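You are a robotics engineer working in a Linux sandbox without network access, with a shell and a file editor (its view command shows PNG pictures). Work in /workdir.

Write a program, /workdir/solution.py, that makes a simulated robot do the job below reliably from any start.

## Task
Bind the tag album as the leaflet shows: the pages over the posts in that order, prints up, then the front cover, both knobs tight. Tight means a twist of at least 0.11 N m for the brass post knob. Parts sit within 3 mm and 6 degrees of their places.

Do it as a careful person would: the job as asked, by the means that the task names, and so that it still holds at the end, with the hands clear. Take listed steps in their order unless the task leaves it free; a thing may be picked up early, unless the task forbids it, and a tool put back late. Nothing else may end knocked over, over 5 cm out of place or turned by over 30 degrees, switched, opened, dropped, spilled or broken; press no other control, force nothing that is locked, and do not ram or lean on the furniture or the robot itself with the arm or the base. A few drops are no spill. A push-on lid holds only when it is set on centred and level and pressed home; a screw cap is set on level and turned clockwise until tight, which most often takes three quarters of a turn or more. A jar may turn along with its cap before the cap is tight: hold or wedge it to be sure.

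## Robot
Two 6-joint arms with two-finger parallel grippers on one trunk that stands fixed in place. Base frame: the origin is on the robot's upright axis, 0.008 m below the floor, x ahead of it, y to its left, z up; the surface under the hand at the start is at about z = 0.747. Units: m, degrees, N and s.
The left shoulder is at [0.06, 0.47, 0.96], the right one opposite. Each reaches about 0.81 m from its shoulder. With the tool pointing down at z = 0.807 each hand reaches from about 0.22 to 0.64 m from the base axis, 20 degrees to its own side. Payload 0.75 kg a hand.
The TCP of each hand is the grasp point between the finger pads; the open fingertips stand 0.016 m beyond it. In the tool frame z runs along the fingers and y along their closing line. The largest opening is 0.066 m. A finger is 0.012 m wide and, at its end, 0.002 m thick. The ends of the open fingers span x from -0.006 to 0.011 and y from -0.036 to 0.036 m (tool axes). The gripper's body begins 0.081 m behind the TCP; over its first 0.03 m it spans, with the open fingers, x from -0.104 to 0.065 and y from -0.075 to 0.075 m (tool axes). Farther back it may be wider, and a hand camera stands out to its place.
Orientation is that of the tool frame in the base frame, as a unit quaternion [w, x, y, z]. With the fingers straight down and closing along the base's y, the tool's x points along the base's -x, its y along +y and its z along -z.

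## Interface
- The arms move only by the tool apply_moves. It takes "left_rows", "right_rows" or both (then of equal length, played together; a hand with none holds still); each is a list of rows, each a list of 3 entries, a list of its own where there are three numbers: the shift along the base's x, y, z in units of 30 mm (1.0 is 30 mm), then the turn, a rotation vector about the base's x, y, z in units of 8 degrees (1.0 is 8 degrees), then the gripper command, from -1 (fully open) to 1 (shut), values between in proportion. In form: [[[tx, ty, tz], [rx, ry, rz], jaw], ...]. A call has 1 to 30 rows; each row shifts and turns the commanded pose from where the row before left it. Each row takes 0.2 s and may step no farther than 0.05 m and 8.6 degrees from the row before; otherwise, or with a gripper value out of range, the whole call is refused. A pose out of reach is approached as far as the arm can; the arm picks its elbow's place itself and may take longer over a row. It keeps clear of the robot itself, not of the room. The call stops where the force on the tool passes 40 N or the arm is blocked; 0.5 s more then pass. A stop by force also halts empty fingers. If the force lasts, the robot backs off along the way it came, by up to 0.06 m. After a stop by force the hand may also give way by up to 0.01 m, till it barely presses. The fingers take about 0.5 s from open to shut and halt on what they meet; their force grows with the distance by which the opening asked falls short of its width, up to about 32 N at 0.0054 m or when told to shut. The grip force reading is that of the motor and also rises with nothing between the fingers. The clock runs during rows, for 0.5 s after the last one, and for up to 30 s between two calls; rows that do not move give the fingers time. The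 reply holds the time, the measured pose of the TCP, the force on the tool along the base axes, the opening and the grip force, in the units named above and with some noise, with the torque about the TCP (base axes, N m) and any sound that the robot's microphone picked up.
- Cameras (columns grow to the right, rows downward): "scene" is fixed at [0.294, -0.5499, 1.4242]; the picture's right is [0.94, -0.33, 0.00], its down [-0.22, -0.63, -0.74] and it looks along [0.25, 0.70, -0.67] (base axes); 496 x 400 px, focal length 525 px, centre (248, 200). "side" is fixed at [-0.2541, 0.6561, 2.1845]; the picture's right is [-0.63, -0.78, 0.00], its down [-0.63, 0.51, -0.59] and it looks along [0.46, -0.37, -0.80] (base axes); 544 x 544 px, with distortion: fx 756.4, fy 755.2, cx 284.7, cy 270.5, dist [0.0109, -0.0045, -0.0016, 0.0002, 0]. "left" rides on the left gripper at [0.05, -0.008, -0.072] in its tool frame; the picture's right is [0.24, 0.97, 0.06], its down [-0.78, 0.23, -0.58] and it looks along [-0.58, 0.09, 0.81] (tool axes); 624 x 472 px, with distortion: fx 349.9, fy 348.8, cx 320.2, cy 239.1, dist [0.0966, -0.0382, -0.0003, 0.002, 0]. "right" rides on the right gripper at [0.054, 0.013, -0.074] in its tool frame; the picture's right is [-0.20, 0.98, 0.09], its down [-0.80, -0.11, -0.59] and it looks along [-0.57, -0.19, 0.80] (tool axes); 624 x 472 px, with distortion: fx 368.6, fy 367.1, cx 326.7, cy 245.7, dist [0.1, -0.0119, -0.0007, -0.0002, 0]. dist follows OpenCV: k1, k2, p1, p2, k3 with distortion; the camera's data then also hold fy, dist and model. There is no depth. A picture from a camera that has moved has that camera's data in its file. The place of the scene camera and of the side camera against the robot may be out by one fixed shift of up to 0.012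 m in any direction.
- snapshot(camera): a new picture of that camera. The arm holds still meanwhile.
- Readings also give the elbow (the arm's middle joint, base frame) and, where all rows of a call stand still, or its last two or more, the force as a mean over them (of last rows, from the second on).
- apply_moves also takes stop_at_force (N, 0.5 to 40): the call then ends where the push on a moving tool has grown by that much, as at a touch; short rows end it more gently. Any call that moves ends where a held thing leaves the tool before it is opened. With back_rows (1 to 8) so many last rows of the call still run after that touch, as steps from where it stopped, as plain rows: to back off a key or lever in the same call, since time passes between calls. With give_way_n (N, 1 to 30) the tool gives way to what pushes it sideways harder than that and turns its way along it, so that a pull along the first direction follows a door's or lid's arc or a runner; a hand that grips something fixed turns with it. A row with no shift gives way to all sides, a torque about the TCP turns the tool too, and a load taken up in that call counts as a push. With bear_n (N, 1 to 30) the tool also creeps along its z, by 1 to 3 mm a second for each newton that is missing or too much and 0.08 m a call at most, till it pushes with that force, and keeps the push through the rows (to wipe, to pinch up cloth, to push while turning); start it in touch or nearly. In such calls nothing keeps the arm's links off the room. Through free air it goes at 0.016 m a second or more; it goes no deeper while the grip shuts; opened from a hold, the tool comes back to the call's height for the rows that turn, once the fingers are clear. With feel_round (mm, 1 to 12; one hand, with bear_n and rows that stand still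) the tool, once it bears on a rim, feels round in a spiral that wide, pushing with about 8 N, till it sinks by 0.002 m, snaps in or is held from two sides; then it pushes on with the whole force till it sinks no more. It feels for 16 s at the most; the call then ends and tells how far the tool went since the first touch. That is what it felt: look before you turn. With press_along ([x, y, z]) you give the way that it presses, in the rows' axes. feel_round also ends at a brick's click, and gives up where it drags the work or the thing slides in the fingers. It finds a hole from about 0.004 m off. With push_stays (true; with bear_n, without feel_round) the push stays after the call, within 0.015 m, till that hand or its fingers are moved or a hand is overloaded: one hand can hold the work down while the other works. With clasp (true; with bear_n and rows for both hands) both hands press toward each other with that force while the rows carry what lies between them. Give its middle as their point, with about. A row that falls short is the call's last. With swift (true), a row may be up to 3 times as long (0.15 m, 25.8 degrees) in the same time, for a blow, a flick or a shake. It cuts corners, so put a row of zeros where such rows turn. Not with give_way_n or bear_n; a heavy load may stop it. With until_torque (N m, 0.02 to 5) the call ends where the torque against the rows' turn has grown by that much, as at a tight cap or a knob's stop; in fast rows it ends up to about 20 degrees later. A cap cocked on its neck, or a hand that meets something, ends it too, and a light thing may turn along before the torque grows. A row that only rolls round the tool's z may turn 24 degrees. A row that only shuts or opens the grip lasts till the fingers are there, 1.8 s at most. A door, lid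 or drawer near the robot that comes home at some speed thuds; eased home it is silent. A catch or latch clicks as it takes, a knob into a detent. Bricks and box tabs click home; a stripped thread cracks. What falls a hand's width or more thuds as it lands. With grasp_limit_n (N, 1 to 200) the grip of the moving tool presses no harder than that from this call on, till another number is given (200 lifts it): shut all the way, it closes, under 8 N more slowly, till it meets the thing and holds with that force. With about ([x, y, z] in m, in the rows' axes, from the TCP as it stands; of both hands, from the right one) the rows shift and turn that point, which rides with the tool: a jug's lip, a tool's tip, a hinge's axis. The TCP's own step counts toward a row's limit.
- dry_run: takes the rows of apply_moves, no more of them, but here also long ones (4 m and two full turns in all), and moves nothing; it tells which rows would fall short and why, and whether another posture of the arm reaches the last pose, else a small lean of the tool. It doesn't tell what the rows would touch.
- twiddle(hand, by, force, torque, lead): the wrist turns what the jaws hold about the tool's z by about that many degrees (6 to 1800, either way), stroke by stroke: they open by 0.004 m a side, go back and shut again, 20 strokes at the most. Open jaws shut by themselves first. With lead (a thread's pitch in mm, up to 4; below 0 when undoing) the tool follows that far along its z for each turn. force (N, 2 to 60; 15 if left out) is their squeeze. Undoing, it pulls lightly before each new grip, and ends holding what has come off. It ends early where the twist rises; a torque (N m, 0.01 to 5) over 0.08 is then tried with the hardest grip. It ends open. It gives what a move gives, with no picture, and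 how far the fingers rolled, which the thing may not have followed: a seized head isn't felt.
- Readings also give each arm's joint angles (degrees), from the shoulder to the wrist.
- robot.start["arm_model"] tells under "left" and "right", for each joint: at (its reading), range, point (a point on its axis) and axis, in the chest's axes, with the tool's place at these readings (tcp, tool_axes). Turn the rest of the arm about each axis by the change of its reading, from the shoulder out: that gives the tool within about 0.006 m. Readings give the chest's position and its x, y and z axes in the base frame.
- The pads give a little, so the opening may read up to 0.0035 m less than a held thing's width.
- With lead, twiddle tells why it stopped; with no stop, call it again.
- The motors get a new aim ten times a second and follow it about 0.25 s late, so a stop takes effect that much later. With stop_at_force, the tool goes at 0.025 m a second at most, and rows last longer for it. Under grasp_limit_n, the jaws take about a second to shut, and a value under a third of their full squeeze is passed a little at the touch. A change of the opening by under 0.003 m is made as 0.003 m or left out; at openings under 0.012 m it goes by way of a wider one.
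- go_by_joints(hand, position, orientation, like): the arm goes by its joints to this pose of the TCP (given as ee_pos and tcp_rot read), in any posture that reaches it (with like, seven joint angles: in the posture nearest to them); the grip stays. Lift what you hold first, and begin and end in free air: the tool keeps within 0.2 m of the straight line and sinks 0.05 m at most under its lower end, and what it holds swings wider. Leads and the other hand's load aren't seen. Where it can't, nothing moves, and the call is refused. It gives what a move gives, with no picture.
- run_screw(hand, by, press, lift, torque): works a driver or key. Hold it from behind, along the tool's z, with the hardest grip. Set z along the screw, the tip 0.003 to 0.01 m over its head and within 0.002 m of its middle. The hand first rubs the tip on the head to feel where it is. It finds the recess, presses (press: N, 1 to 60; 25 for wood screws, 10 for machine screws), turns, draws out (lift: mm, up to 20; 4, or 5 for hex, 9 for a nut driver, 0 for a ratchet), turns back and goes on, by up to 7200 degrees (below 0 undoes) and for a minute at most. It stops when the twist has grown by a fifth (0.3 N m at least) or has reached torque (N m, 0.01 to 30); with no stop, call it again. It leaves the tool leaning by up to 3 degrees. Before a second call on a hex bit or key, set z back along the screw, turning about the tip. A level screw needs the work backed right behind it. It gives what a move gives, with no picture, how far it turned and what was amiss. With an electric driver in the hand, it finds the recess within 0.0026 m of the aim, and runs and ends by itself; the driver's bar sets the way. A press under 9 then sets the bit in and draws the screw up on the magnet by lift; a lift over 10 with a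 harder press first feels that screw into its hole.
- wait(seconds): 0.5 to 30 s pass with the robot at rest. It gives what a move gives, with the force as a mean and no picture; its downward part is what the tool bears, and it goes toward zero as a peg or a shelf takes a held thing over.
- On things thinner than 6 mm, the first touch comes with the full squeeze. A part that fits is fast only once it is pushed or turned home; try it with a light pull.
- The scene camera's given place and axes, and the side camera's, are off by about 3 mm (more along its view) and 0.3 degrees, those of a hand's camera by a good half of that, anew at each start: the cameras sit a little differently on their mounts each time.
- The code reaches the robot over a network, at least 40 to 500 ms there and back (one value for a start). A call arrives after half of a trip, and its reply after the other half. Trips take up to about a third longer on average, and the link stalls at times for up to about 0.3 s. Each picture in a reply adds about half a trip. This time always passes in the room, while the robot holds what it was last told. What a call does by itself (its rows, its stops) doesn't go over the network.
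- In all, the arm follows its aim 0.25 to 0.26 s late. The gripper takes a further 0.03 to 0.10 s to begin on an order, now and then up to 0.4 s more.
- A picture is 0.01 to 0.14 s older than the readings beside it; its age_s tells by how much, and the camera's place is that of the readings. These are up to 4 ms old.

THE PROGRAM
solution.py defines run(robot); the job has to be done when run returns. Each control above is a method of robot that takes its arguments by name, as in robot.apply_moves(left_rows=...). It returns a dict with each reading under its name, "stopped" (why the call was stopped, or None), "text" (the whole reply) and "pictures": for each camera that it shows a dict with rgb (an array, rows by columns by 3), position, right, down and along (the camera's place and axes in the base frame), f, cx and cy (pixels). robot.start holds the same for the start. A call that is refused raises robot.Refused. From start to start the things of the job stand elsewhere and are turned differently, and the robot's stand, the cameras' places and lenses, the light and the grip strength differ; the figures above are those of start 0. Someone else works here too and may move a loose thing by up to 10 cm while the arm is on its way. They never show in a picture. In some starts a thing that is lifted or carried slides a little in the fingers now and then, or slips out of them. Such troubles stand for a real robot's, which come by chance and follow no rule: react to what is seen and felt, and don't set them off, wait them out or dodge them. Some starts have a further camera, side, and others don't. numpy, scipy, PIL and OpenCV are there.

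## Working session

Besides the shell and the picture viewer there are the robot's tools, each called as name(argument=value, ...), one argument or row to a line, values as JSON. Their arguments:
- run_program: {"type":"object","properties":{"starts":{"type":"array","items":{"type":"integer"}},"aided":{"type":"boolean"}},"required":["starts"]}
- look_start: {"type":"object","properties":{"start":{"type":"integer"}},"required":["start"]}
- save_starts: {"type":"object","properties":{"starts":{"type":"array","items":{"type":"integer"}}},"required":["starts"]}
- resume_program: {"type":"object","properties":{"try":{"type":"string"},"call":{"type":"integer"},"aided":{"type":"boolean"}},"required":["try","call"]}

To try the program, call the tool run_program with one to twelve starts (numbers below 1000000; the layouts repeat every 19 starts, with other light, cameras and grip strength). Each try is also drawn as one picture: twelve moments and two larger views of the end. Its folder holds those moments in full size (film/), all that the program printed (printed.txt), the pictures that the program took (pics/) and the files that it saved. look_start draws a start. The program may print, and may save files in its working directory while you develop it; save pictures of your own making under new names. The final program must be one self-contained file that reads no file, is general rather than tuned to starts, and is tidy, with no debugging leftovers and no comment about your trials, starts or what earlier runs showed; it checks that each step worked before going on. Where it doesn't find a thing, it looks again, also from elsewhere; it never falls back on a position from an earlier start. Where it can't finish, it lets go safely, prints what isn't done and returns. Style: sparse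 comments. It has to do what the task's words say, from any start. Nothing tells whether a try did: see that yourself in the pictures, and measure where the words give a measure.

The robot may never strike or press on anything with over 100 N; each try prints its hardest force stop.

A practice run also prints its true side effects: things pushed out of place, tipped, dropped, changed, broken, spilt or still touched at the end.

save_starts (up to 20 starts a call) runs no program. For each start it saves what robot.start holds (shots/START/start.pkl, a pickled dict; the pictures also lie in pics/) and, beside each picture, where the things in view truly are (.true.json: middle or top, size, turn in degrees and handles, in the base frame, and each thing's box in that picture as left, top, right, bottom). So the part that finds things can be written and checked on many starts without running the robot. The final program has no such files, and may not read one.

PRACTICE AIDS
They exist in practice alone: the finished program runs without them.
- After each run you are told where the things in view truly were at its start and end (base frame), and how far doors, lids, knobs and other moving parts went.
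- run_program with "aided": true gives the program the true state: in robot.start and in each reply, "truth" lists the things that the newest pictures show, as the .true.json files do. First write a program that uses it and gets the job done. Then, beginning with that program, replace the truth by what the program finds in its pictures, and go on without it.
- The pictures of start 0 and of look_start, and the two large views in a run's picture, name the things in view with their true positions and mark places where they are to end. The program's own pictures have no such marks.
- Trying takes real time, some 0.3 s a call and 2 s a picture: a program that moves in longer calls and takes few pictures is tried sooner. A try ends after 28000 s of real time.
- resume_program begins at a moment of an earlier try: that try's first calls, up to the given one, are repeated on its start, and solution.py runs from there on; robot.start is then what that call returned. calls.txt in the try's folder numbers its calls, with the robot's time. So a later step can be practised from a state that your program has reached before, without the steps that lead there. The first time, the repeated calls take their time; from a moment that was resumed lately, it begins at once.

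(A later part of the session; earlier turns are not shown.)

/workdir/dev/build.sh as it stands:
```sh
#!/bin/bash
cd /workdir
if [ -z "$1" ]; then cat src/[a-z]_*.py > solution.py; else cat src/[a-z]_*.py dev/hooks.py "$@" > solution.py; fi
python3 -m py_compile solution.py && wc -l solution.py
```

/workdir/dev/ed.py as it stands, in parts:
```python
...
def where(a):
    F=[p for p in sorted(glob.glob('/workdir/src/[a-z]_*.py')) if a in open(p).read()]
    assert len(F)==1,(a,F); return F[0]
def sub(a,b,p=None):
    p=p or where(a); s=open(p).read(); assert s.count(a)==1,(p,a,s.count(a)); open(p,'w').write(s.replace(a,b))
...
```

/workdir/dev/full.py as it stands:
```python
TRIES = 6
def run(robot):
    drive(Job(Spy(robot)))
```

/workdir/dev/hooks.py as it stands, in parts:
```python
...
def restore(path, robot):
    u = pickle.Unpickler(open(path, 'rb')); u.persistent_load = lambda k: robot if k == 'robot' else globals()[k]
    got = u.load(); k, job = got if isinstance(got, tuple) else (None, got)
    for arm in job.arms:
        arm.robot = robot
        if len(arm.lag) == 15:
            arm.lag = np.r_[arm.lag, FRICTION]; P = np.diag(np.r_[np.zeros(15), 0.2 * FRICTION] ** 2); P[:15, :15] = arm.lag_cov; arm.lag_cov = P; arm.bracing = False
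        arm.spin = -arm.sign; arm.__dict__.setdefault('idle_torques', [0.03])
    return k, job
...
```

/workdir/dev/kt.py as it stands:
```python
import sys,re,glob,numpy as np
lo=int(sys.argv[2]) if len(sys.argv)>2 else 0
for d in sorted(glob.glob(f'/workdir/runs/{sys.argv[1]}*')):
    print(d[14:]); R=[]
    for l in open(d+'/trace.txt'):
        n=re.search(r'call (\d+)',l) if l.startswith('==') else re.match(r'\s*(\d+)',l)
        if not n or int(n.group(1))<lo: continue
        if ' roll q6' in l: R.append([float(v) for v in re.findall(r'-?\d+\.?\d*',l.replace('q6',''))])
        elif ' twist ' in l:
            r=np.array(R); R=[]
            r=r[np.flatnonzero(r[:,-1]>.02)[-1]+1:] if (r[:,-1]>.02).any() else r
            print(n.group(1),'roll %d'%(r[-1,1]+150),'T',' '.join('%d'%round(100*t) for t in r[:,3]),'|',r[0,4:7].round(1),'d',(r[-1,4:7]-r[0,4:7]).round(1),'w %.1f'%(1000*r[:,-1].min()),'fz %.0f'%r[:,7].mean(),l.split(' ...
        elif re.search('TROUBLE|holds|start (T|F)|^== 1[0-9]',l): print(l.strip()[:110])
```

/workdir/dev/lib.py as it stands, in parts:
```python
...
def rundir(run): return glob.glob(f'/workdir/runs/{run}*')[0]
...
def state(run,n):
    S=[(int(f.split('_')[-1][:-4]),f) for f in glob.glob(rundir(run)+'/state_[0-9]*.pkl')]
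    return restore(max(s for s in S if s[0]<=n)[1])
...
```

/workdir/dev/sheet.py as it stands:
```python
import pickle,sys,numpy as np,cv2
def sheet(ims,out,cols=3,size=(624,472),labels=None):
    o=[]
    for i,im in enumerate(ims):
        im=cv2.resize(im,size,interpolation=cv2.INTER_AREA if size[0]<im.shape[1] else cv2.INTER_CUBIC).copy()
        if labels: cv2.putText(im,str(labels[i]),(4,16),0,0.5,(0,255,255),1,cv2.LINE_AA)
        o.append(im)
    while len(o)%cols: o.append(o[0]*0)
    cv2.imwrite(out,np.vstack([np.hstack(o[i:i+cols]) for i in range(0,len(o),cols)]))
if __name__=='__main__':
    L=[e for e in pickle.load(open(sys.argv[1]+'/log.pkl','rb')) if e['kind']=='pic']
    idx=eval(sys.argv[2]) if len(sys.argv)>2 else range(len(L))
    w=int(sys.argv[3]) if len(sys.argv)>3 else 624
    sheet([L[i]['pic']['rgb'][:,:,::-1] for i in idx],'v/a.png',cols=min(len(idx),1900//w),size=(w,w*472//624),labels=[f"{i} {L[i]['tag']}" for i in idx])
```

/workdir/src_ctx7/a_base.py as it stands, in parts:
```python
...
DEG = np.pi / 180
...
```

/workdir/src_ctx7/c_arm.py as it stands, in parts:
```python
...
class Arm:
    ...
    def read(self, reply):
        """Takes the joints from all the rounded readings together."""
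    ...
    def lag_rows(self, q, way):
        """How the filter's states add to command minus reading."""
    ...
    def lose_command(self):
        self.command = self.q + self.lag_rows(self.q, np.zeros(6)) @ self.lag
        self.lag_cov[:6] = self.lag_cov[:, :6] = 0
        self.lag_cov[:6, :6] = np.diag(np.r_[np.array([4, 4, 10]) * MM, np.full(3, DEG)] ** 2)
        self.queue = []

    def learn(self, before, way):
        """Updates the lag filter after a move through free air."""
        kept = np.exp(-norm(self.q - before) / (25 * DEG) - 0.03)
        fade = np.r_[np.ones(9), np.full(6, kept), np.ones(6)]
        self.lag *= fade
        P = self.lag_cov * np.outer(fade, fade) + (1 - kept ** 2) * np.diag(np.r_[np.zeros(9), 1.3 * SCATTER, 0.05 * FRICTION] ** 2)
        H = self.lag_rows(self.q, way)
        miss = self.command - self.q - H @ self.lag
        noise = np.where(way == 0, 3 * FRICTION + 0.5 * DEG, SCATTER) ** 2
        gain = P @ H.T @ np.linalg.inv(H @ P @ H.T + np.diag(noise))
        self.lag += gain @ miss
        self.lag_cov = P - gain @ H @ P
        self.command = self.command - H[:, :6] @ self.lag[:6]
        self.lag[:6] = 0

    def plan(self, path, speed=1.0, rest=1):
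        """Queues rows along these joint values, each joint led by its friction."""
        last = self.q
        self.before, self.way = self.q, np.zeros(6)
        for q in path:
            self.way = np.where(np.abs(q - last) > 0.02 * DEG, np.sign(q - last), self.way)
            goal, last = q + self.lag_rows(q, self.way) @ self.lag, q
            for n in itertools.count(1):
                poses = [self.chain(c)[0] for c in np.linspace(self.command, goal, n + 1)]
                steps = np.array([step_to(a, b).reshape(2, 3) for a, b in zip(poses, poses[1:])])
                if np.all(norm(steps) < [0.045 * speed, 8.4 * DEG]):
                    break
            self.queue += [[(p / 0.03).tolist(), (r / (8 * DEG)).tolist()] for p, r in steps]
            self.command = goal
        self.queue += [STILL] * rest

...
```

```bash
cd /workdir && cat > dev/t62.py <<'E'
exec(open('/workdir/dev/lib.py').read())
run,lo,hi,side=sys.argv[1],int(sys.argv[2]),int(sys.argv[3]),sys.argv[4]
job=state(run,lo); arm=job.arms[side=='right']; prev=None
for e in pickle.load(open(rundir(run)+'/log.pkl','rb')):
    if lo<=e['n']<=hi and e.get('side')==side:
        if e['kind']=='learn':
            arm.lag=e['lag']; c=(arm.lag_rows(e['q'],np.zeros(6))@e['lag'])[2]
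            print(e['n'],'way %2d dq %6.2f cmd-q %5.2f centre %5.2f fr %.2f dcmd %6.2f'%(e['way'][2],(e['q']-e['before'])[2]/DEG,(e['command']-e['q'])[2]/DEG,c/DEG,e['lag'][17]/DEG,0 if prev is None else (e['command']-prev)[2]/DEG),'q %.2f'%(e['q'][2]/DEG), 'sh dq %.1f'%((e['q']-e['before'])[1]/DEG), 'w %.1f'%((e['q']-e['before'])[4]/DEG)); prev=e['after']; q=e['q']
        elif e['kind']=='pic': print(e['n'],'   pic  change',(e['q']-q)/DEG)
E
python3 dev/t62.py 036_start1008 50 125 left;  python3 dev/t62.py 036_start1008 50 125 right
```

```text
50 way  1 dq   0.23 cmd-q  0.18 centre -0.52 fr 0.43 dcmd   0.00 q 79.68 sh dq 3.7 w -7.4
56 way -1 dq  -1.59 cmd-q -0.58 centre -0.35 fr 0.44 dcmd  -2.35 q 78.09 sh dq -7.7 w 9.0
57 way -1 dq  -6.39 cmd-q -0.41 centre -0.22 fr 0.43 dcmd  -6.21 q 71.70 sh dq 2.9 w 6.3
58    pic  change [ 0.04  0.01 -0.03 -0.01  0.01  0.08]
59 way -1 dq  -9.60 cmd-q -1.64 centre -0.11 fr 0.42 dcmd -10.85 q 62.07 sh dq 5.9 w -7.2
60    pic  change [ 0.01 -0.05  0.07  0.05 -0.06 -0.03]
61 way -1 dq -19.16 cmd-q -1.20 centre -0.85 fr 0.46 dcmd -18.66 q 42.98 sh dq 10.0 w 9.1
62 way  1 dq   2.13 cmd-q -0.29 centre -0.62 fr 0.47 dcmd   3.01 q 45.11 sh dq 3.3 w -6.9
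63    pic  change [ 0.   -0.1   0.26  0.03 -0.08  0.01]
66 way -1 dq  -2.61 cmd-q -0.35 centre -0.61 fr 0.45 dcmd  -2.83 q 42.40 sh dq -4.7 w 7.3
67 way  1 dq  39.31 cmd-q -0.09 centre -0.22 fr 0.41 dcmd  39.64 q 81.71 sh dq -20.7 w -12.0
68 way  1 dq   0.51 cmd-q -0.19 centre -0.42 fr 0.40 dcmd   0.42 q 82.22 sh dq 2.3 w -2.2
69    pic  change [ 0.04 -0.01 -0.   -0.06 -0.    0.07]
70 way -1 dq  -6.71 cmd-q -0.42 centre -0.49 fr 0.39 dcmd  -6.95 q 75.51 sh dq 2.9 w 3.0
71    pic  change [ 0.03  0.01  0.06 -0.09 -0.05  0.09]
72 way -1 dq  -0.60 cmd-q -0.52 centre -0.22 fr 0.36 dcmd  -0.64 q 74.97 sh dq 0.8 w -0.3
73 way  0 dq   0.03 cmd-q -0.24 centre -0.21 fr 0.36 dcmd   0.33 q 75.00 sh dq 0.9 w -0.2
74 way  0 dq   0.01 cmd-q -0.23 centre -0.22 fr 0.36 dcmd   0.02 q 75.01 sh dq -0.0 w -0.3
75 way  0 dq  -0.01 cmd-q -0.21 centre -0.22 fr 0.36 dcmd   0.01 q 75.00 sh dq 0.0 w -0.1
76 way  0 dq   0.00 cmd-q -0.22 centre -0.22 fr 0.36 dcmd  -0.01 q 75.00 sh dq -0.0 w 0.6
77 way  0 dq  -0.01 cmd-q -0.21 centre -0.22 fr 0.36 dcmd  -0.00 q 74.99 sh dq 0.0 w -0.6
78 way  0 dq   0.23 cmd-q -0.45 centre -0.22 fr 0.36 dcmd  -0.02 q 75.22 sh dq 0.0 w -0.5
79 way  0 dq   0.21 cmd-q -0.44 centre -0.23 fr 0.36 dcmd   0.22 q 75.43 sh dq -0.0 w -0.4
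80 way  0 dq   0.38 cmd-q -0.61 centre -0.23 fr 0.36 dcmd   0.20 q 75.81 sh dq -0.2 w 0.1
83    pic  change [-0.07  0.14 -0.13  0.23  0.1  -0.17]
84 way  0 dq   0.00 cmd-q -0.25 centre -0.25 fr 0.36 dcmd   0.23 q 75.68 sh dq -1.4 w 0.1
85 way  1 dq   4.29 cmd-q -0.04 centre -0.24 fr 0.36 dcmd   4.49 q 79.97 sh dq -2.6 w 1.7
86    pic  change [ 0.01 -0.   -0.05  0.    0.04  0.03]
87 way -1 dq  -4.04 cmd-q -1.34 centre -0.34 fr 0.35 dcmd  -5.39 q 75.88 sh dq 1.5 w 1.9
88    pic  change [ 0.02  0.07 -0.11 -0.02  0.04 -0.03]
89 way -1 dq  -1.97 cmd-q -1.26 centre -0.66 fr 0.39 dcmd  -2.01 q 73.79 sh dq 2.6 w -0.6
90 way  0 dq   0.02 cmd-q -0.74 centre -0.72 fr 0.40 dcmd   0.54 q 73.81 sh dq 0.6 w 0.0
91 way  0 dq  -0.60 cmd-q -0.10 centre -0.70 fr 0.40 dcmd   0.04 q 73.21 sh dq 0.0 w 0.4
94    pic  change [ 0.14  1.07 -0.99 -0.08  0.4   0.  ]
95 way  0 dq   0.18 cmd-q -0.87 centre -0.70 fr 0.41 dcmd  -1.57 q 72.39 sh dq -1.6 w -0.3
96 way  1 dq   7.83 cmd-q -0.45 centre -0.66 fr 0.41 dcmd   8.25 q 80.22 sh dq -4.2 w -2.6
97    pic  change [ 0.03  0.05 -0.07 -0.05  0.   -0.01]
98 way -1 dq  -4.57 cmd-q -1.71 centre -0.73 fr 0.39 dcmd  -5.90 q 75.58 sh dq 1.6 w 3.0
99    pic  change [ 0.02  0.03 -0.03 -0.03  0.02  0.01]
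100 way -1 dq  -3.12 cmd-q -1.19 centre -0.98 fr 0.43 dcmd  -2.63 q 72.42 sh dq 2.8 w 0.3
101 way  0 dq  -0.03 cmd-q -0.75 centre -0.78 fr 0.43 dcmd   0.43 q 72.39 sh dq 0.7 w -0.3
102 way  0 dq   0.04 cmd-q -0.80 centre -0.76 fr 0.43 dcmd  -0.01 q 72.44 sh dq -0.0 w 0.3
103 way  0 dq  -0.26 cmd-q -0.48 centre -0.75 fr 0.43 dcmd   0.06 q 72.18 sh dq -0.0 w -0.0
106    pic  change [ 0.11  1.16 -1.12  0.04 -0.11  0.09]
107 way  0 dq  -0.08 cmd-q -0.66 centre -0.74 fr 0.43 dcmd  -1.37 q 70.97 sh dq -0.9 w -0.1
108 way -1 dq  -1.39 cmd-q -0.59 centre -0.72 fr 0.43 dcmd  -1.33 q 69.58 sh dq -1.6 w 2.7
109 way  1 dq  44.22 cmd-q -0.08 centre -0.32 fr 0.42 dcmd  44.72 q 113.80 sh dq -25.0 w -17.8
110    pic  change [ 0.05 -0.02  0.05 -0.02 -0.05  0.02]
111 way  1 dq   0.84 cmd-q  0.30 centre -0.40 fr 0.41 dcmd   1.29 q 114.70 sh dq 7.4 w -11.5
116 way -1 dq  -0.79 cmd-q -1.17 centre -0.23 fr 0.42 dcmd  -2.27 q 113.92 sh dq -10.8 w 10.8
117 way -1 dq -40.92 cmd-q -1.99 centre -0.62 fr 0.45 dcmd -41.74 q 73.00 sh dq 22.6 w 21.6
118    pic  change [ 0.02 -0.02  0.   -0.01  0.    0.03]
119 way  1 dq  39.89 cmd-q -0.62 centre -1.03 fr 0.49 dcmd  41.25 q 112.89 sh dq -22.3 w -17.6
120    pic  change [ 0.    0.   -0.02 -0.01 -0.02  0.07]
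121 way -1 dq  -3.30 cmd-q -2.11 centre -0.86 fr 0.46 dcmd  -4.80 q 109.57 sh dq 2.6 w 1.0
122 way  1 dq   0.36 cmd-q -0.30 centre -1.17 fr 0.53 dcmd   2.18 q 109.92 sh dq 8.1 w -9.7
123    pic  change [ 0.02  0.05 -0.06 -0.07  0.    0.08]
```

```bash
cd /workdir && cat > dev/t63.py <<'E'
exec(open('/workdir/dev/lib.py').read())
for run in sys.argv[1:]:
    L=[e for e in pickle.load(open(rundir(run)+'/log.pkl','rb')) if e['kind']=='learn']
    first=[];later=[]
    for side in ('left','right'):
        M=[e for e in L if e['side']==side]
        for a,b in zip(M,M[1:]):
            if b['n']!=a['n']+1: continue
            d=(b['q']-b['before'])/DEG
            first.append(np.where((b['way']==0)&(a['way']!=0),d*a['way'],np.nan))
            later.append(np.where((b['way']==0)&(a['way']==0),d,np.nan))
    f=np.array(first);l=np.array(later)
    print(run,'first mean',np.nanmean(f,0),'sd',np.nanstd(f,0),'later rms',np.sqrt(np.nanmean(l**2,0)))
E
python3 dev/t63.py 036_start1008 036_start1009 036_start1011 036_start1012 035_start1004 035_start1006 035_start1007
```

```text
036_start1008 first mean [-0.01  0.   -0.1  -0.02 -0.01 -0.04] sd [0.05 0.02 0.22 0.12 0.14 0.17] later rms [0.04 0.02 0.39 0.09 0.16 0.14]
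036_start1009 first mean [-0.   -0.    0.03  0.01  0.06 -0.01] sd [0.03 0.01 0.06 0.09 0.18 0.05] later rms [0.01 0.01 0.04 0.05 0.06 0.05]
036_start1011 first mean [0.01 0.   0.04 0.03 0.08 0.01] sd [0.04 0.01 0.15 0.08 0.18 0.06] later rms [0.02 0.02 0.13 0.1  0.08 0.09]
036_start1012 first mean [ 0.01  0.02 -0.   -0.   -0.01  0.01] sd [0.05 0.04 0.12 0.08 0.23 0.09] later rms [0.04 0.02 0.17 0.14 0.15 0.13]
035_start1004 first mean [-0.    0.01  0.02  0.02 -0.01  0.  ] sd [0.03 0.03 0.06 0.2  0.17 0.2 ] later rms [0.04 0.01 0.12 0.13 0.26 0.1 ]
035_start1006 first mean [ 0.01  0.02  0.04 -0.    0.06  0.04] sd [0.03 0.02 0.1  0.11 0.18 0.16] later rms [0.04 0.01 0.09 0.12 0.17 0.12]
035_start1007 first mean [ 0.02  0.01 -0.   -0.    0.03 -0.02] sd [0.03 0.02 0.13 0.09 0.13 0.15] later rms [0.03 0.02 0.14 0.08 0.11 0.11]
```

```bash
cd /workdir && cp -r src src_ctx8 && cat dev/ed.py && python3 - <<'E'
exec(open('/workdir/dev/ed.py').read())
sub('''        last = self.q
        self.before, self.way = self.q, np.zeros(6)
''','''        last, resting = self.q, self.resting
        self.before, self.way, self.resting = self.q, np.zeros(6), False
''')
sub('''            goal, last = q + self.lag_rows(q, self.way) @ self.lag, q
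''','''            goal, last = np.where(resting & (self.way == 0), self.command, q + self.lag_rows(q, self.way) @ self.lag), q
''')
sub('''        self.lag[:6] = 0

''','''        self.lag[:6], self.resting = 0, way == 0

''')
sub('''np.full(3, DEG)] ** 2)
        self.queue = []
''','''np.full(3, DEG)] ** 2)
        self.queue, self.resting = [], False
''')
E
sed -i "s/arm.spin = -arm.sign; /arm.spin = -arm.sign; arm.__dict__.setdefault('resting', False); /" dev/hooks.py; grep -n "resting" src/*.py dev/hooks.py; dev/build.sh dev/full.py
```

```text
import glob,re
def where(a):
    F=[p for p in sorted(glob.glob('/workdir/src/[a-z]_*.py')) if a in open(p).read()]
    assert len(F)==1,(a,F); return F[0]
def sub(a,b,p=None):
    p=p or where(a); s=open(p).read(); assert s.count(a)==1,(p,a,s.count(a)); open(p,'w').write(s.replace(a,b))
def method(name,text,p=None):
    """replace a def (method or function) by text"""
    p=p or where(f'def {name}('); L=open(p).read().split('\n')
    i=next(k for k,l in enumerate(L) if l.strip().startswith(f'def {name}(')); ind=len(L[i])-len(L[i].lstrip()); j=i+1
    while j<len(L) and (not L[j].strip() or len(L[j])-len(L[j].lstrip())>ind): j+=1
    while not L[j-1].strip(): j-=1
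    new=text.strip('\n').split('\n') if text.strip() else []
    if not new: j+=1+(ind==0)
    open(p,'w').write('\n'.join(L[:i]+new+L[j:]))
src/c_arm.py:149:        self.queue, self.resting = [], False
src/c_arm.py:164:        self.lag[:6], self.resting = 0, way == 0
src/c_arm.py:168:        last, resting = self.q, self.resting
src/c_arm.py:169:        self.before, self.way, self.resting = self.q, np.zeros(6), False
src/c_arm.py:172:            goal, last = np.where(resting & (self.way == 0), self.command, q + self.lag_rows(q, self.way) @ self.lag), q
src/d_scene.py:55:    def resting(self, view, fit, z=None):
src/e_bench.py:214:        return self.scene.resting(view, fit) if tilt_of(T) < 3 * DEG else T
dev/hooks.py:82:        arm.spin = -arm.sign; arm.__dict__.setdefault('resting', False); arm.__dict__.setdefault('idle_torques', [0.03])
1935 solution.py
```

run_program(
  starts=[1010,1013,1014,1015],
)

```text
start 1010: the program ran to its end; ended at 1051 s after 740 calls; force stops 0; side effects: none; picture: runs/040_start1010/film.png
truly, at the start (base frame, m): album back cover middle [0.441, 0.069, 0.772], turned -8.0 degrees; blue album page middle [0.472, 0.212, 0.765], turned 109.0 degrees; yellow album page middle [0.613, -0.176, 0.765], turned 102.0 degrees; red album page middle [0.593, -0.076, 0.765], turned -73.0 degrees; green album page middle [0.459, 0.303, 0.765], turned 103.0 degrees; pink album page middle [0.47, -0.204, 0.765], turned -83.0 degrees; purple album page middle [0.447, -0.108, 0.765], turned -97.0 degrees; orange album page middle [0.601, 0.226, 0.765], turned 93.0 degrees; album front cover middle [0.595, 0.32, 0.766], turned 82.0 degrees; brass post knob middle [0.603, -0.279, 0.762], turned -172.0 degrees;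 brass post knob middle [0.512, -0.256, 0.762], turned -61.0 degrees; page board middle [0.529, 0.265, 0.755], turned -85.0 degrees; cover board middle [0.536, -0.177, 0.755], turned -77.0 degrees
truly, at the end (base frame, m): album back cover middle [0.283, 0.0, 0.772], turned 0.0 degrees; blue album page middle [0.283, 0.004, 0.754], turned 0.0 degrees; yellow album page middle [0.283, 0.004, 0.759], turned 0.0 degrees; red album page middle [0.283, 0.004, 0.763], turned 0.0 degrees; green album page middle [0.283, 0.004, 0.768], turned 0.0 degrees; pink album page middle [0.283, 0.003, 0.772], turned 0.0 degrees; purple album page middle [0.282, 0.004, 0.777], turned 0.0 degrees; orange album page middle [0.284, 0.003, 0.782], turned 0.0 degrees; album front cover middle [0.283, -0.001, 0.786], turned -1.0 degrees; brass post knob middle [0.264, -0.032, 0.796], turned 17.0 degrees; brass post knob middle [0.264, 0.031, 0.796], turned 124.0 degrees; page board middle [0.529, 0.265, 0.755], turned -85.0 degrees; cover board middle [0.536, -0.177, 0.755], turned -77.0 degrees; yellow t-shirt middle [0.363, -0.642, 0.775], its own corners (two of the hem, then the upper outer ends) [[0.426, -0.658, 0.749], [0.395, -0.572, 0.749], [0.363, -0.546, 0.748], [0.41, -0.723, 0.748]], the middle of its top edge [0.262, -0.625, 0.749], 20% lying open
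marks [2, 33, 38, 82, 125, 164, 191, 219, 245, 270, 292, 524, 738] clock 1050.8
33 cal [[1.1, 0.3, 0.1, -2.7, -2.3, 2.1], [-2.0, 0.3, -0.5, 4.6, 0.5, -3.0]] misfit [ 1.28 11.5 ] 34 s 1.025
38 blyeregrpipuor
321 TROUBLE a knob has moved ['fetch', 'take', 'seize']
345 depth 0.5
357 depth 3.3
407 twist 0.057 l 12 steps 33.4
518 twist 0.199 l 3 steps 33.0
580 depth -0.2
589 depth 3.3
732 twist 0.175 r 2 steps 32.7
740 DONE

start 1013: the program ran to its end; ended at 1090 s after 761 calls; force stops 0; side effects: none; picture: runs/040_start1013/film.png
truly, at the start (base frame, m): album back cover middle [0.492, -0.025, 0.769], turned -92.0 degrees; blue album page middle [0.607, 0.174, 0.763], turned -105.0 degrees; yellow album page middle [0.459, 0.262, 0.763], turned -68.0 degrees; red album page middle [0.477, -0.226, 0.763], turned -114.0 degrees; green album page middle [0.481, -0.114, 0.763], turned 100.0 degrees; pink album page middle [0.473, 0.151, 0.763], turned -98.0 degrees; purple album page middle [0.615, -0.115, 0.763], turned 101.0 degrees; orange album page middle [0.615, -0.222, 0.763], turned 59.0 degrees; album front cover middle [0.591, 0.281, 0.763], turned -65.0 degrees; brass post knob middle [0.602, -0.315, 0.76], turned -149.0 degrees; brass post knob middle [0.492, -0.313, 0.76], turned -162.0 degrees; yellow t-shirt middle [0.393, -0.692, 0.772], its own corners (two of the hem, then the upper outer ends) [[0.457, -0.706, 0.746], [0.423, -0.62, 0.746], [0.391, -0.595, 0.745], [0.443, -0.771, 0.745]], the middle of its top edge [0.293, -0.677, 0.746], 20% lying open; page board middle [0.532, 0.215, 0.752], turned -81.0 degrees
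truly, at the end (base frame, m): album back cover middle [0.288, -0.001, 0.769], turned -3.0 degrees; blue album page middle [0.288, 0.004, 0.751], turned -3.0 degrees; yellow album page middle [0.288, 0.003, 0.756], turned -4.0 degrees; red album page middle [0.288, 0.002, 0.76], turned -4.0 degrees; green album page middle [0.288, 0.003, 0.765], turned -4.0 degrees; pink album page middle [0.288, 0.002, 0.769], turned -4.0 degrees; purple album page middle [0.288, 0.004, 0.774], turned -4.0 degrees; orange album page middle [0.288, 0.002, 0.778], turned -4.0 degrees; album front cover middle [0.288, -0.001, 0.783], turned -3.0 degrees; brass post knob middle [0.267, -0.031, 0.792], turned 86.0 degrees; brass post knob middle [0.271, 0.031, 0.792], turned 79.0 degrees; page board middle [0.531, 0.216, 0.752], turned -81.0 degrees; cover board middle [0.544, -0.205, 0.753], turned -90.0 degrees; yellow t-shirt middle [0.393, -0.692, 0.772], its own corners (two of the hem, then the upper outer ends) [[0.457, -0.706, 0.746], [0.423, -0.62, 0.746], [0.391, -0.595, 0.745], [0.443, -0.771, 0.745]], the middle of its top edge [0.293, -0.677, 0.746], 20% lying open
marks [2, 33, 37, 81, 109, 136, 160, 188, 232, 272, 302, 540, 759] clock 1089.8
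33 cal [[-0.8, -0.1, 0.1, 2.1, -0.1, 5.1], [-1.4, 0.2, -0.4, 3.7, 0.9, -0.3]] misfit [1.17 2.48] 44 s 1.000
37 blyeregrpipuor
350 depth 0.3
362 depth 3.4
534 twist 0.184 l 2 steps 32.8
570 depth 0.3
583 depth 3.5
753 twist 0.172 r 2 steps 32.7
761 DONE

start 1014: the program ran to its end; ended at 1116 s after 807 calls; force stops 0; side effects: none; picture: runs/040_start1014/film.png
truly, at the start (base frame, m): album back cover middle [0.483, 0.078, 0.758], turned 24.0 degrees; blue album page middle [0.595, 0.252, 0.75], turned -83.0 degrees; yellow album page middle [0.464, 0.24, 0.75], turned -91.0 degrees; red album page middle [0.584, 0.352, 0.75], turned 101.0 degrees; green album page middle [0.444, -0.152, 0.75], turned -69.0 degrees; pink album page middle [0.448, 0.348, 0.75], turned -58.0 degrees; purple album page middle [0.594, -0.169, 0.75], turned 71.0 degrees; orange album page middle [0.465, -0.045, 0.75], turned 68.0 degrees; album front cover middle [0.609, -0.062, 0.75], turned -94.0 degrees; brass post knob middle [0.552, -0.262, 0.747], turned -125.0 degrees; brass post knob middle [0.433, -0.245, 0.747], turned 88.0 degrees; cover board middle [0.521, -0.143, 0.74], turned -97.0 degrees; page board middle [0.517, 0.299, 0.74], turned -85.0 degrees
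truly, at the end (base frame, m): album back cover middle [0.288, 0.003, 0.758], turned -1.0 degrees; blue album page middle [0.287, 0.007, 0.74], turned 0.0 degrees; yellow album page middle [0.288, 0.007, 0.744], turned -1.0 degrees; red album page middle [0.288, 0.007, 0.749], turned -1.0 degrees; green album page middle [0.288, 0.007, 0.753], turned -1.0 degrees; pink album page middle [0.287, 0.007, 0.758], turned -1.0 degrees; purple album page middle [0.288, 0.007, 0.763], turned 0.0 degrees; orange album page middle [0.287, 0.007, 0.767], turned 0.0 degrees; album front cover middle [0.287, 0.004, 0.772], turned 0.0 degrees; brass post knob middle [0.268, -0.028, 0.782], turned -100.0 degrees; brass post knob middle [0.269, 0.035, 0.782], turned 142.0 degrees; page board middle [0.517, 0.299, 0.74], turned -85.0 degrees; cover board middle [0.521, -0.143, 0.74], turned -97.0 degrees; yellow t-shirt middle [0.343, -0.619, 0.76], its own corners (two of the hem, then the upper outer ends) [[0.406, -0.637, 0.734], [0.377, -0.55, 0.734], [0.346, -0.523, 0.733], [0.388, -0.701, 0.733]], the middle of its top edge [0.243, -0.599, 0.734], 20% lying open
marks [2, 33, 38, 86, 111, 134, 185, 214, 242, 269, 311, 557, 805] clock 1115.7
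33 cal [[-0.9, 0.1, -0.1, 3.0, 1.2, 0.8], [0.7, 0.3, -0.2, -2.6, 1.7, -2.6]] misfit [1.44 9.63] 31 s 1.026
38 blyeregrpipuor
338 TROUBLE a knob has moved ['fetch', 'take', 'seize']
367 depth 0.5
378 depth 3.1
551 twist 0.187 l 3 steps 32.3
568 TROUBLE a knob has moved ['fetch', 'take', 'seize']
600 depth 1.2
609 depth 3.1
799 twist 0.269 r 2 steps 32.5
807 DONE

start 1015: the program ran to its end; ended at 1420 s after 845 calls; force stops 0; side effects: none; picture: runs/040_start1015/film.png
truly, at the start (base frame, m): album back cover middle [0.526, 0.023, 0.762], turned 21.0 degrees; blue album page middle [0.509, -0.226, 0.756], turned 121.0 degrees; yellow album page middle [0.477, -0.129, 0.756], turned 114.0 degrees; red album page middle [0.648, -0.192, 0.756], turned -85.0 degrees; green album page middle [0.616, 0.304, 0.757], turned 114.0 degrees; pink album page middle [0.628, 0.212, 0.757], turned -82.0 degrees; purple album page middle [0.624, -0.087, 0.756], turned -74.0 degrees; orange album page middle [0.475, 0.283, 0.757], turned -81.0 degrees; album front cover middle [0.488, 0.186, 0.757], turned -93.0 degrees; brass post knob middle [0.62, -0.278, 0.753], turned -54.0 degrees; brass post knob middle [0.52, -0.294, 0.753], turned -142.0 degrees; cover board middle [0.572, -0.192, 0.747], turned -75.0 degrees; page board middle [0.549, 0.249, 0.747], turned -80.0 degrees
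truly, at the end (base frame, m): album back cover middle [0.293, -0.002, 0.762], turned 1.0 degrees; blue album page middle [0.294, 0.001, 0.746], turned 1.0 degrees; yellow album page middle [0.294, 0.001, 0.75], turned 1.0 degrees; red album page middle [0.294, 0.002, 0.754], turned 1.0 degrees; green album page middle [0.294, 0.001, 0.758], turned 1.0 degrees; pink album page middle [0.293, 0.001, 0.763], turned 1.0 degrees; purple album page middle [0.294, 0.0, 0.767], turned 1.0 degrees; orange album page middle [0.293, 0.0, 0.771], turned 1.0 degrees; album front cover middle [0.293, -0.003, 0.775], turned 1.0 degrees; brass post knob middle [0.277, -0.032, 0.784], turned 54.0 degrees; brass post knob middle [0.276, 0.026, 0.784], turned -31.0 degrees; page board middle [0.549, 0.249, 0.747], turned -80.0 degrees; cover board middle [0.572, -0.192, 0.747], turned -75.0 degrees; yellow t-shirt middle [0.42, -0.667, 0.767], its own corners (two of the hem, then the upper outer ends) [[0.484, -0.682, 0.741], [0.45, -0.596, 0.741], [0.418, -0.571, 0.74], [0.469, -0.747, 0.74]], the middle of its top edge [0.319, -0.652, 0.741], 20% lying open
marks [2, 33, 38, 107, 133, 174, 213, 236, 283, 310, 335, 600, 843] clock 1419.3
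33 cal [[0.6, 0.4, 0.1, -1.5, 0.6, -1.4], [-0.5, -0.1, 0.6, 0.6, 1.4, 1.9]] misfit [1.49 9.09] 39 s 0.935
38 blyeregrpipuor
50 TROUBLE the back cover is not in the hand ['free_hands', 'put', 'in_hand']
186 !! stopped in row 21 (left hand): the held thing left the tool; the commanded pose is now the []
186 TROUBLE the left arm was stopped: stopped in row 21 (left hand): the held thin ['go', 'follow', 'play']
360 TROUBLE a knob has moved ['fetch', 'take', 'seize']
387 depth 0.5
400 depth 3.1
586 twist 0.157 l 12 steps 33.1
594 twist 0.201 l 4 steps 33.5
647 depth -0.3
659 depth 3.1
837 twist 0.195 r 5 steps 33.3
845 DONE
```

View /workdir/runs/040_start1015/film.png

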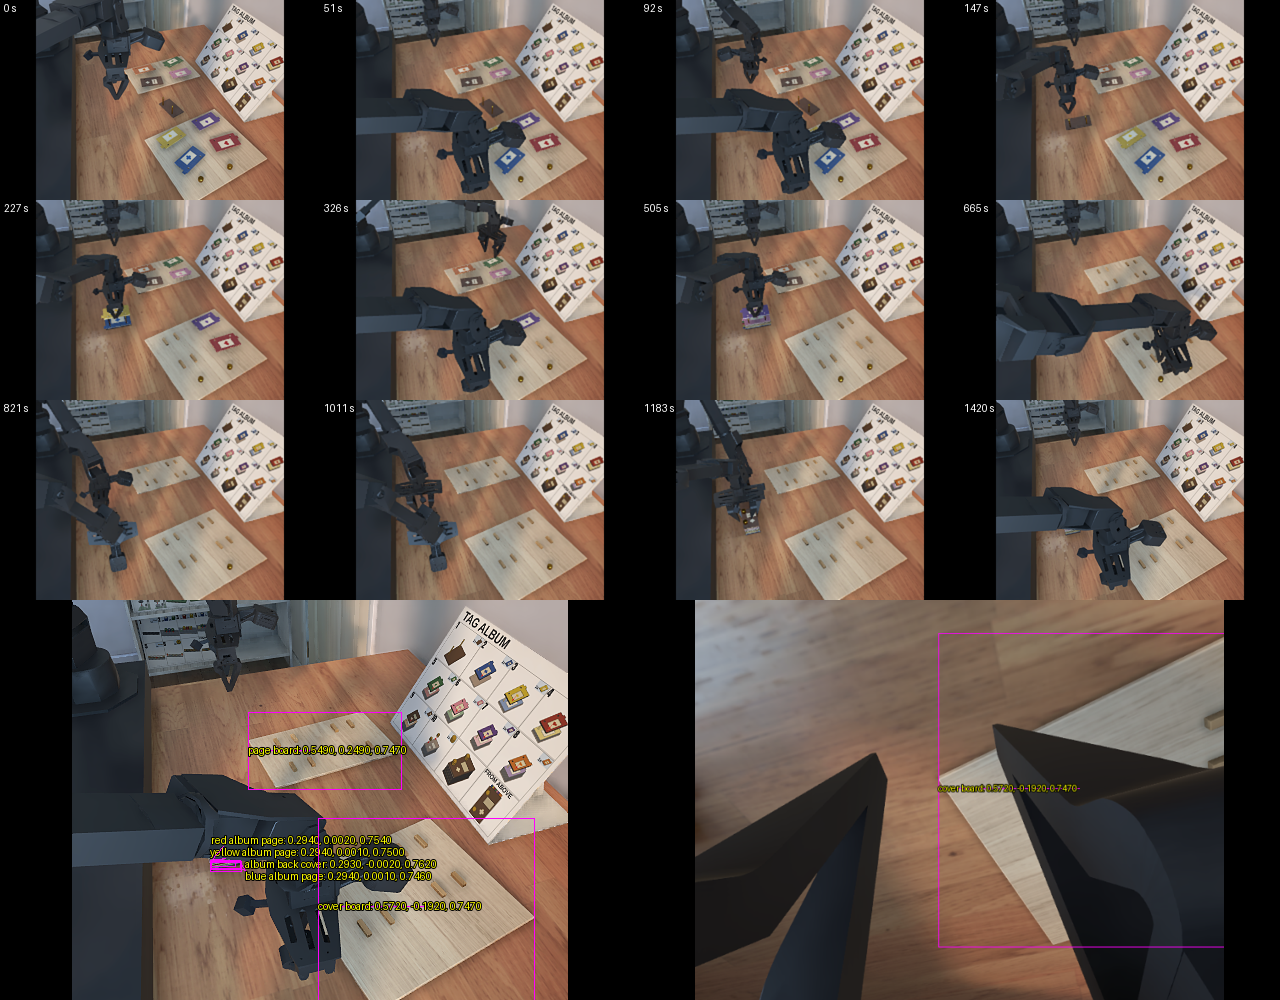

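```bash
cd /workdir; for s in 1010 1013 1014 1015; do echo == $s; grep -h "TROUBLE\|!!" runs/040_start$s/trace.txt; grep -h "aim calls" runs/040_start$s/trace.txt | awk '{n[$4]++} END{for(k in n) printf "%s:%s ", k, n[k]; print ""}'; done; python3 dev/kt.py 040_start1010; python3 dev/kt.py 040_start1015
```

```text
== 1010
321 TROUBLE a knob has moved ['fetch', 'take', 'seize']
0:32 1:10 2:4 3:1 4:1 6:1 
== 1013
0:23 1:17 2:10 3:8 4:1 
== 1014
338 TROUBLE a knob has moved ['fetch', 'take', 'seize']
568 TROUBLE a knob has moved ['fetch', 'take', 'seize']
0:19 1:23 2:9 3:5 5:2 6:1 7:1 
== 1015
48 !! stopped in row 11 (left hand): the held thing left the tool; the commanded pose is now the []
48 TROUBLE the left arm was stopped: stopped in row 11 (left hand): the held thin ['go', 'follow', 'play']
50 TROUBLE the back cover is not in the hand ['free_hands', 'put', 'in_hand']
186 !! stopped in row 21 (left hand): the held thing left the tool; the commanded pose is now the []
186 TROUBLE the left arm was stopped: stopped in row 21 (left hand): the held thin ['go', 'follow', 'play']
360 TROUBLE a knob has moved ['fetch', 'take', 'seize']
0:24 1:16 2:9 3:6 4:2 5:2 
040_start1010
== 10 screwing the first knob on call 292 clock 482.4
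321 TROUBLE a knob has moved ['fetch', 'take', 'seize']
395 roll 246 T 6 1 -2 1 -2 -2 0 4 3 1 8 6 | [271.1  34.6 791.6] d [-0.2 -0.2 -0.2] w 16.2 fz 2 0.064
407 roll 294 T 7 4 4 3 6 2 7 7 3 6 7 4 | [270.9  34.4 791.4] d [ 0.1  0.1 -0. ] w 16.2 fz 2 0.057
426 roll 300 T 6 2 -1 2 5 8 3 2 0 3 5 5 3 1 5 | [271.3  35.  791. ] d [-0.8 -0.2 -0.1] w 16.0 fz 1 0.026
447 roll 300 T 1 2 2 2 3 1 3 0 4 1 8 2 4 3 | [271.1  34.7 793. ] d [-0.4 -0.1 -0.8] w 16.2 fz 1 0.010
465 roll 300 T 1 4 3 5 3 3 2 1 0 3 -1 1 5 5 | [270.7  34.9 791.9] d [-0.2 -0.1 -0.7] w 16.1 fz 1 0.027
488 roll 300 T 3 5 5 5 6 4 3 3 -5 4 1 5 6 -1 | [271.1  34.2 792.9] d [ 0.2  0.1 -0.5] w 16.1 fz 1 -0.034
506 roll 300 T 0 0 6 2 1 3 1 6 1 3 3 -1 -3 6 | [271.2  34.8 791.4] d [-0.2 -0.3  0. ] w 16.1 fz 1 0.031
515 roll 91 T 3 4 7 15 14 | [271.1  34.4 791.5] d [ 0.1  0.2 -0.1] w 16.1 fz 1 0.120
518 roll 103 T 17 23 23 | [271.1  34.6 791.4] d [ 0.  -0.1  0.1] w 16.1 fz 1 0.199
== 11 screwing the second knob on call 524 clock 775.3
627 roll 301 T 3 7 3 -1 3 3 6 2 5 6 6 2 1 -2 | [269.4 -29.6 791.6] d [-0.6  0.2 -0.8] w 15.8 fz 2 -0.046
645 roll 300 T -2 1 6 1 4 -1 3 0 1 1 2 0 3 5 | [268.4 -30.2 789.7] d [ 0.3 -0.2 -0.4] w 16.0 fz 1 0.025
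667 roll 300 T 2 3 1 4 9 0 5 1 1 7 0 1 2 3 0 | [269.  -30.4 791.4] d [-0.1 -0.1 -0.5] w 16.1 fz 1 -0.026
685 roll 300 T -4 -1 -3 -1 2 -2 -2 2 7 0 4 0 2 1 | [268.6 -30.5 790.5] d [ 0.2 -0.  -0.3] w 16.1 fz 0 -0.014
703 roll 300 T 2 1 0 1 -2 2 3 -3 5 8 3 4 4 0 | [269.4 -30.5 790.1] d [-1.3  0.3 -0.3] w 16.0 fz 0 -0.024
721 roll 300 T 1 2 4 -2 -1 2 0 0 0 5 3 2 4 3 | [268.  -30.7 789.7] d [ 0.  -0.  -0.1] w 16.1 fz -0 0.010
730 roll 91 T 0 1 0 17 20 | [268.2 -30.6 789.6] d [ 0.  -0.4 -0. ] w 16.1 fz 0 0.146
732 roll 99 T 18 21 | [268.3 -30.9 789.6] d [-0.2 -0.1  0.1] w 16.1 fz 0 0.175
== 12 clearing the hands call 738 clock 1045.7
040_start1015
48 TROUBLE the left arm was stopped: stopped in row 11 (left hand): the held thin ['go', 'follow', 'play']
50 TROUBLE the back cover is not in the hand ['free_hands', 'put', 'in_hand']
186 TROUBLE the left arm was stopped: stopped in row 21 (left hand): the held thin ['go', 'follow', 'play']
== 10 screwing the first knob on call 335 clock 617.2
360 TROUBLE a knob has moved ['fetch', 'take', 'seize']
438 roll 300 T 5 2 1 1 3 -2 2 2 6 -1 2 2 5 8 | [273.4  28.4 783.7] d [-2.5 -0.2 -0.4] w 14.9 fz 2 0.059
461 roll 300 T 6 5 2 1 2 4 6 -1 3 2 -3 1 -2 0 | [272.1  27.8 782.9] d [-0.   0.  -0.6] w 14.9 fz 1 -0.018
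496 roll 300 T 6 7 3 9 4 6 3 1 4 6 3 2 3 -1 3 | [272.3  27.5 783.8] d [ 0.1 -0.1 -0.5] w 14.9 fz 2 0.008
518 roll 300 T 2 -1 -1 3 7 3 1 0 -1 1 3 1 1 -1 | [272.4  27.7 784.7] d [-0.2 -0.2 -0.7] w 14.9 fz 1 -0.037
541 roll 300 T 2 -1 1 -1 3 0 4 3 6 5 2 -2 -1 -1 | [271.9  27.  784.2] d [ 0.5 -0.  -0.6] w 14.9 fz 2 -0.027
559 roll 300 T 0 -1 -1 4 3 2 5 2 3 6 4 3 2 1 | [271.8  27.  783.4] d [ 0.3  0.2 -0.5] w 14.9 fz 1 -0.008
574 roll 140 T 5 2 4 9 2 6 10 9 | [271.8  26.8 783.8] d [-0.1  1.   0. ] w 14.8 fz 5 0.076
586 roll 187 T 11 13 13 16 16 16 17 15 11 9 14 22 | [271.8  27.8 783.8] d [ 0.5  0.6 -0.5] w 14.6 fz 4 0.157
594 roll 15 T 12 16 22 23 | [272.2  27.9 782.4] d [ 0.  0. -0.] w 14.6 fz 1 0.201
== 11 screwing the second knob on call 600 clock 1027.9
700 roll 300 T 0 0 -1 5 1 4 4 2 6 1 4 0 2 2 | [269.9 -32.  780.7] d [ 0.9 -0.5 -0.9] w 14.6 fz 4 0.004
723 roll 300 T 2 2 4 1 4 5 5 3 5 5 4 2 2 5 | [270.9 -31.9 780.5] d [-0.3 -0.2 -0.5] w 14.6 fz 1 0.027
745 roll 300 T 1 1 1 3 6 1 7 5 2 4 3 1 -2 4 | [271.  -31.9 780.1] d [-1.   0.2 -0.6] w 14.6 fz 2 0.011
769 roll 300 T 3 -3 4 1 -1 7 -1 5 2 1 3 2 5 5 | [270.6 -32.6 780.1] d [-0.5  0.2 -0.7] w 14.6 fz 2 0.025
792 roll 300 T 3 0 2 3 3 4 7 3 3 3 2 4 3 7 | [270.4 -32.1 779.8] d [ 0.1  0.4 -0.6] w 14.6 fz 3 0.043
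814 roll 299 T 1 0 -5 0 0 5 5 5 5 4 3 2 0 6 | [271.4 -31.9 781.5] d [-0.8  0.5 -0.5] w 14.6 fz 3 0.034
832 roll 157 T 2 1 0 2 0 3 10 15 | [270.6 -31.9 779.8] d [-0.1 -0.3 -0.2] w 14.6 fz 2 0.071
837 roll 176 T 17 15 16 18 27 | [270.4 -32.2 779.7] d [-0.2 -0.1 -0. ] w 14.6 fz 2 0.195
== 12 clearing the hands call 843 clock 1413.6
```

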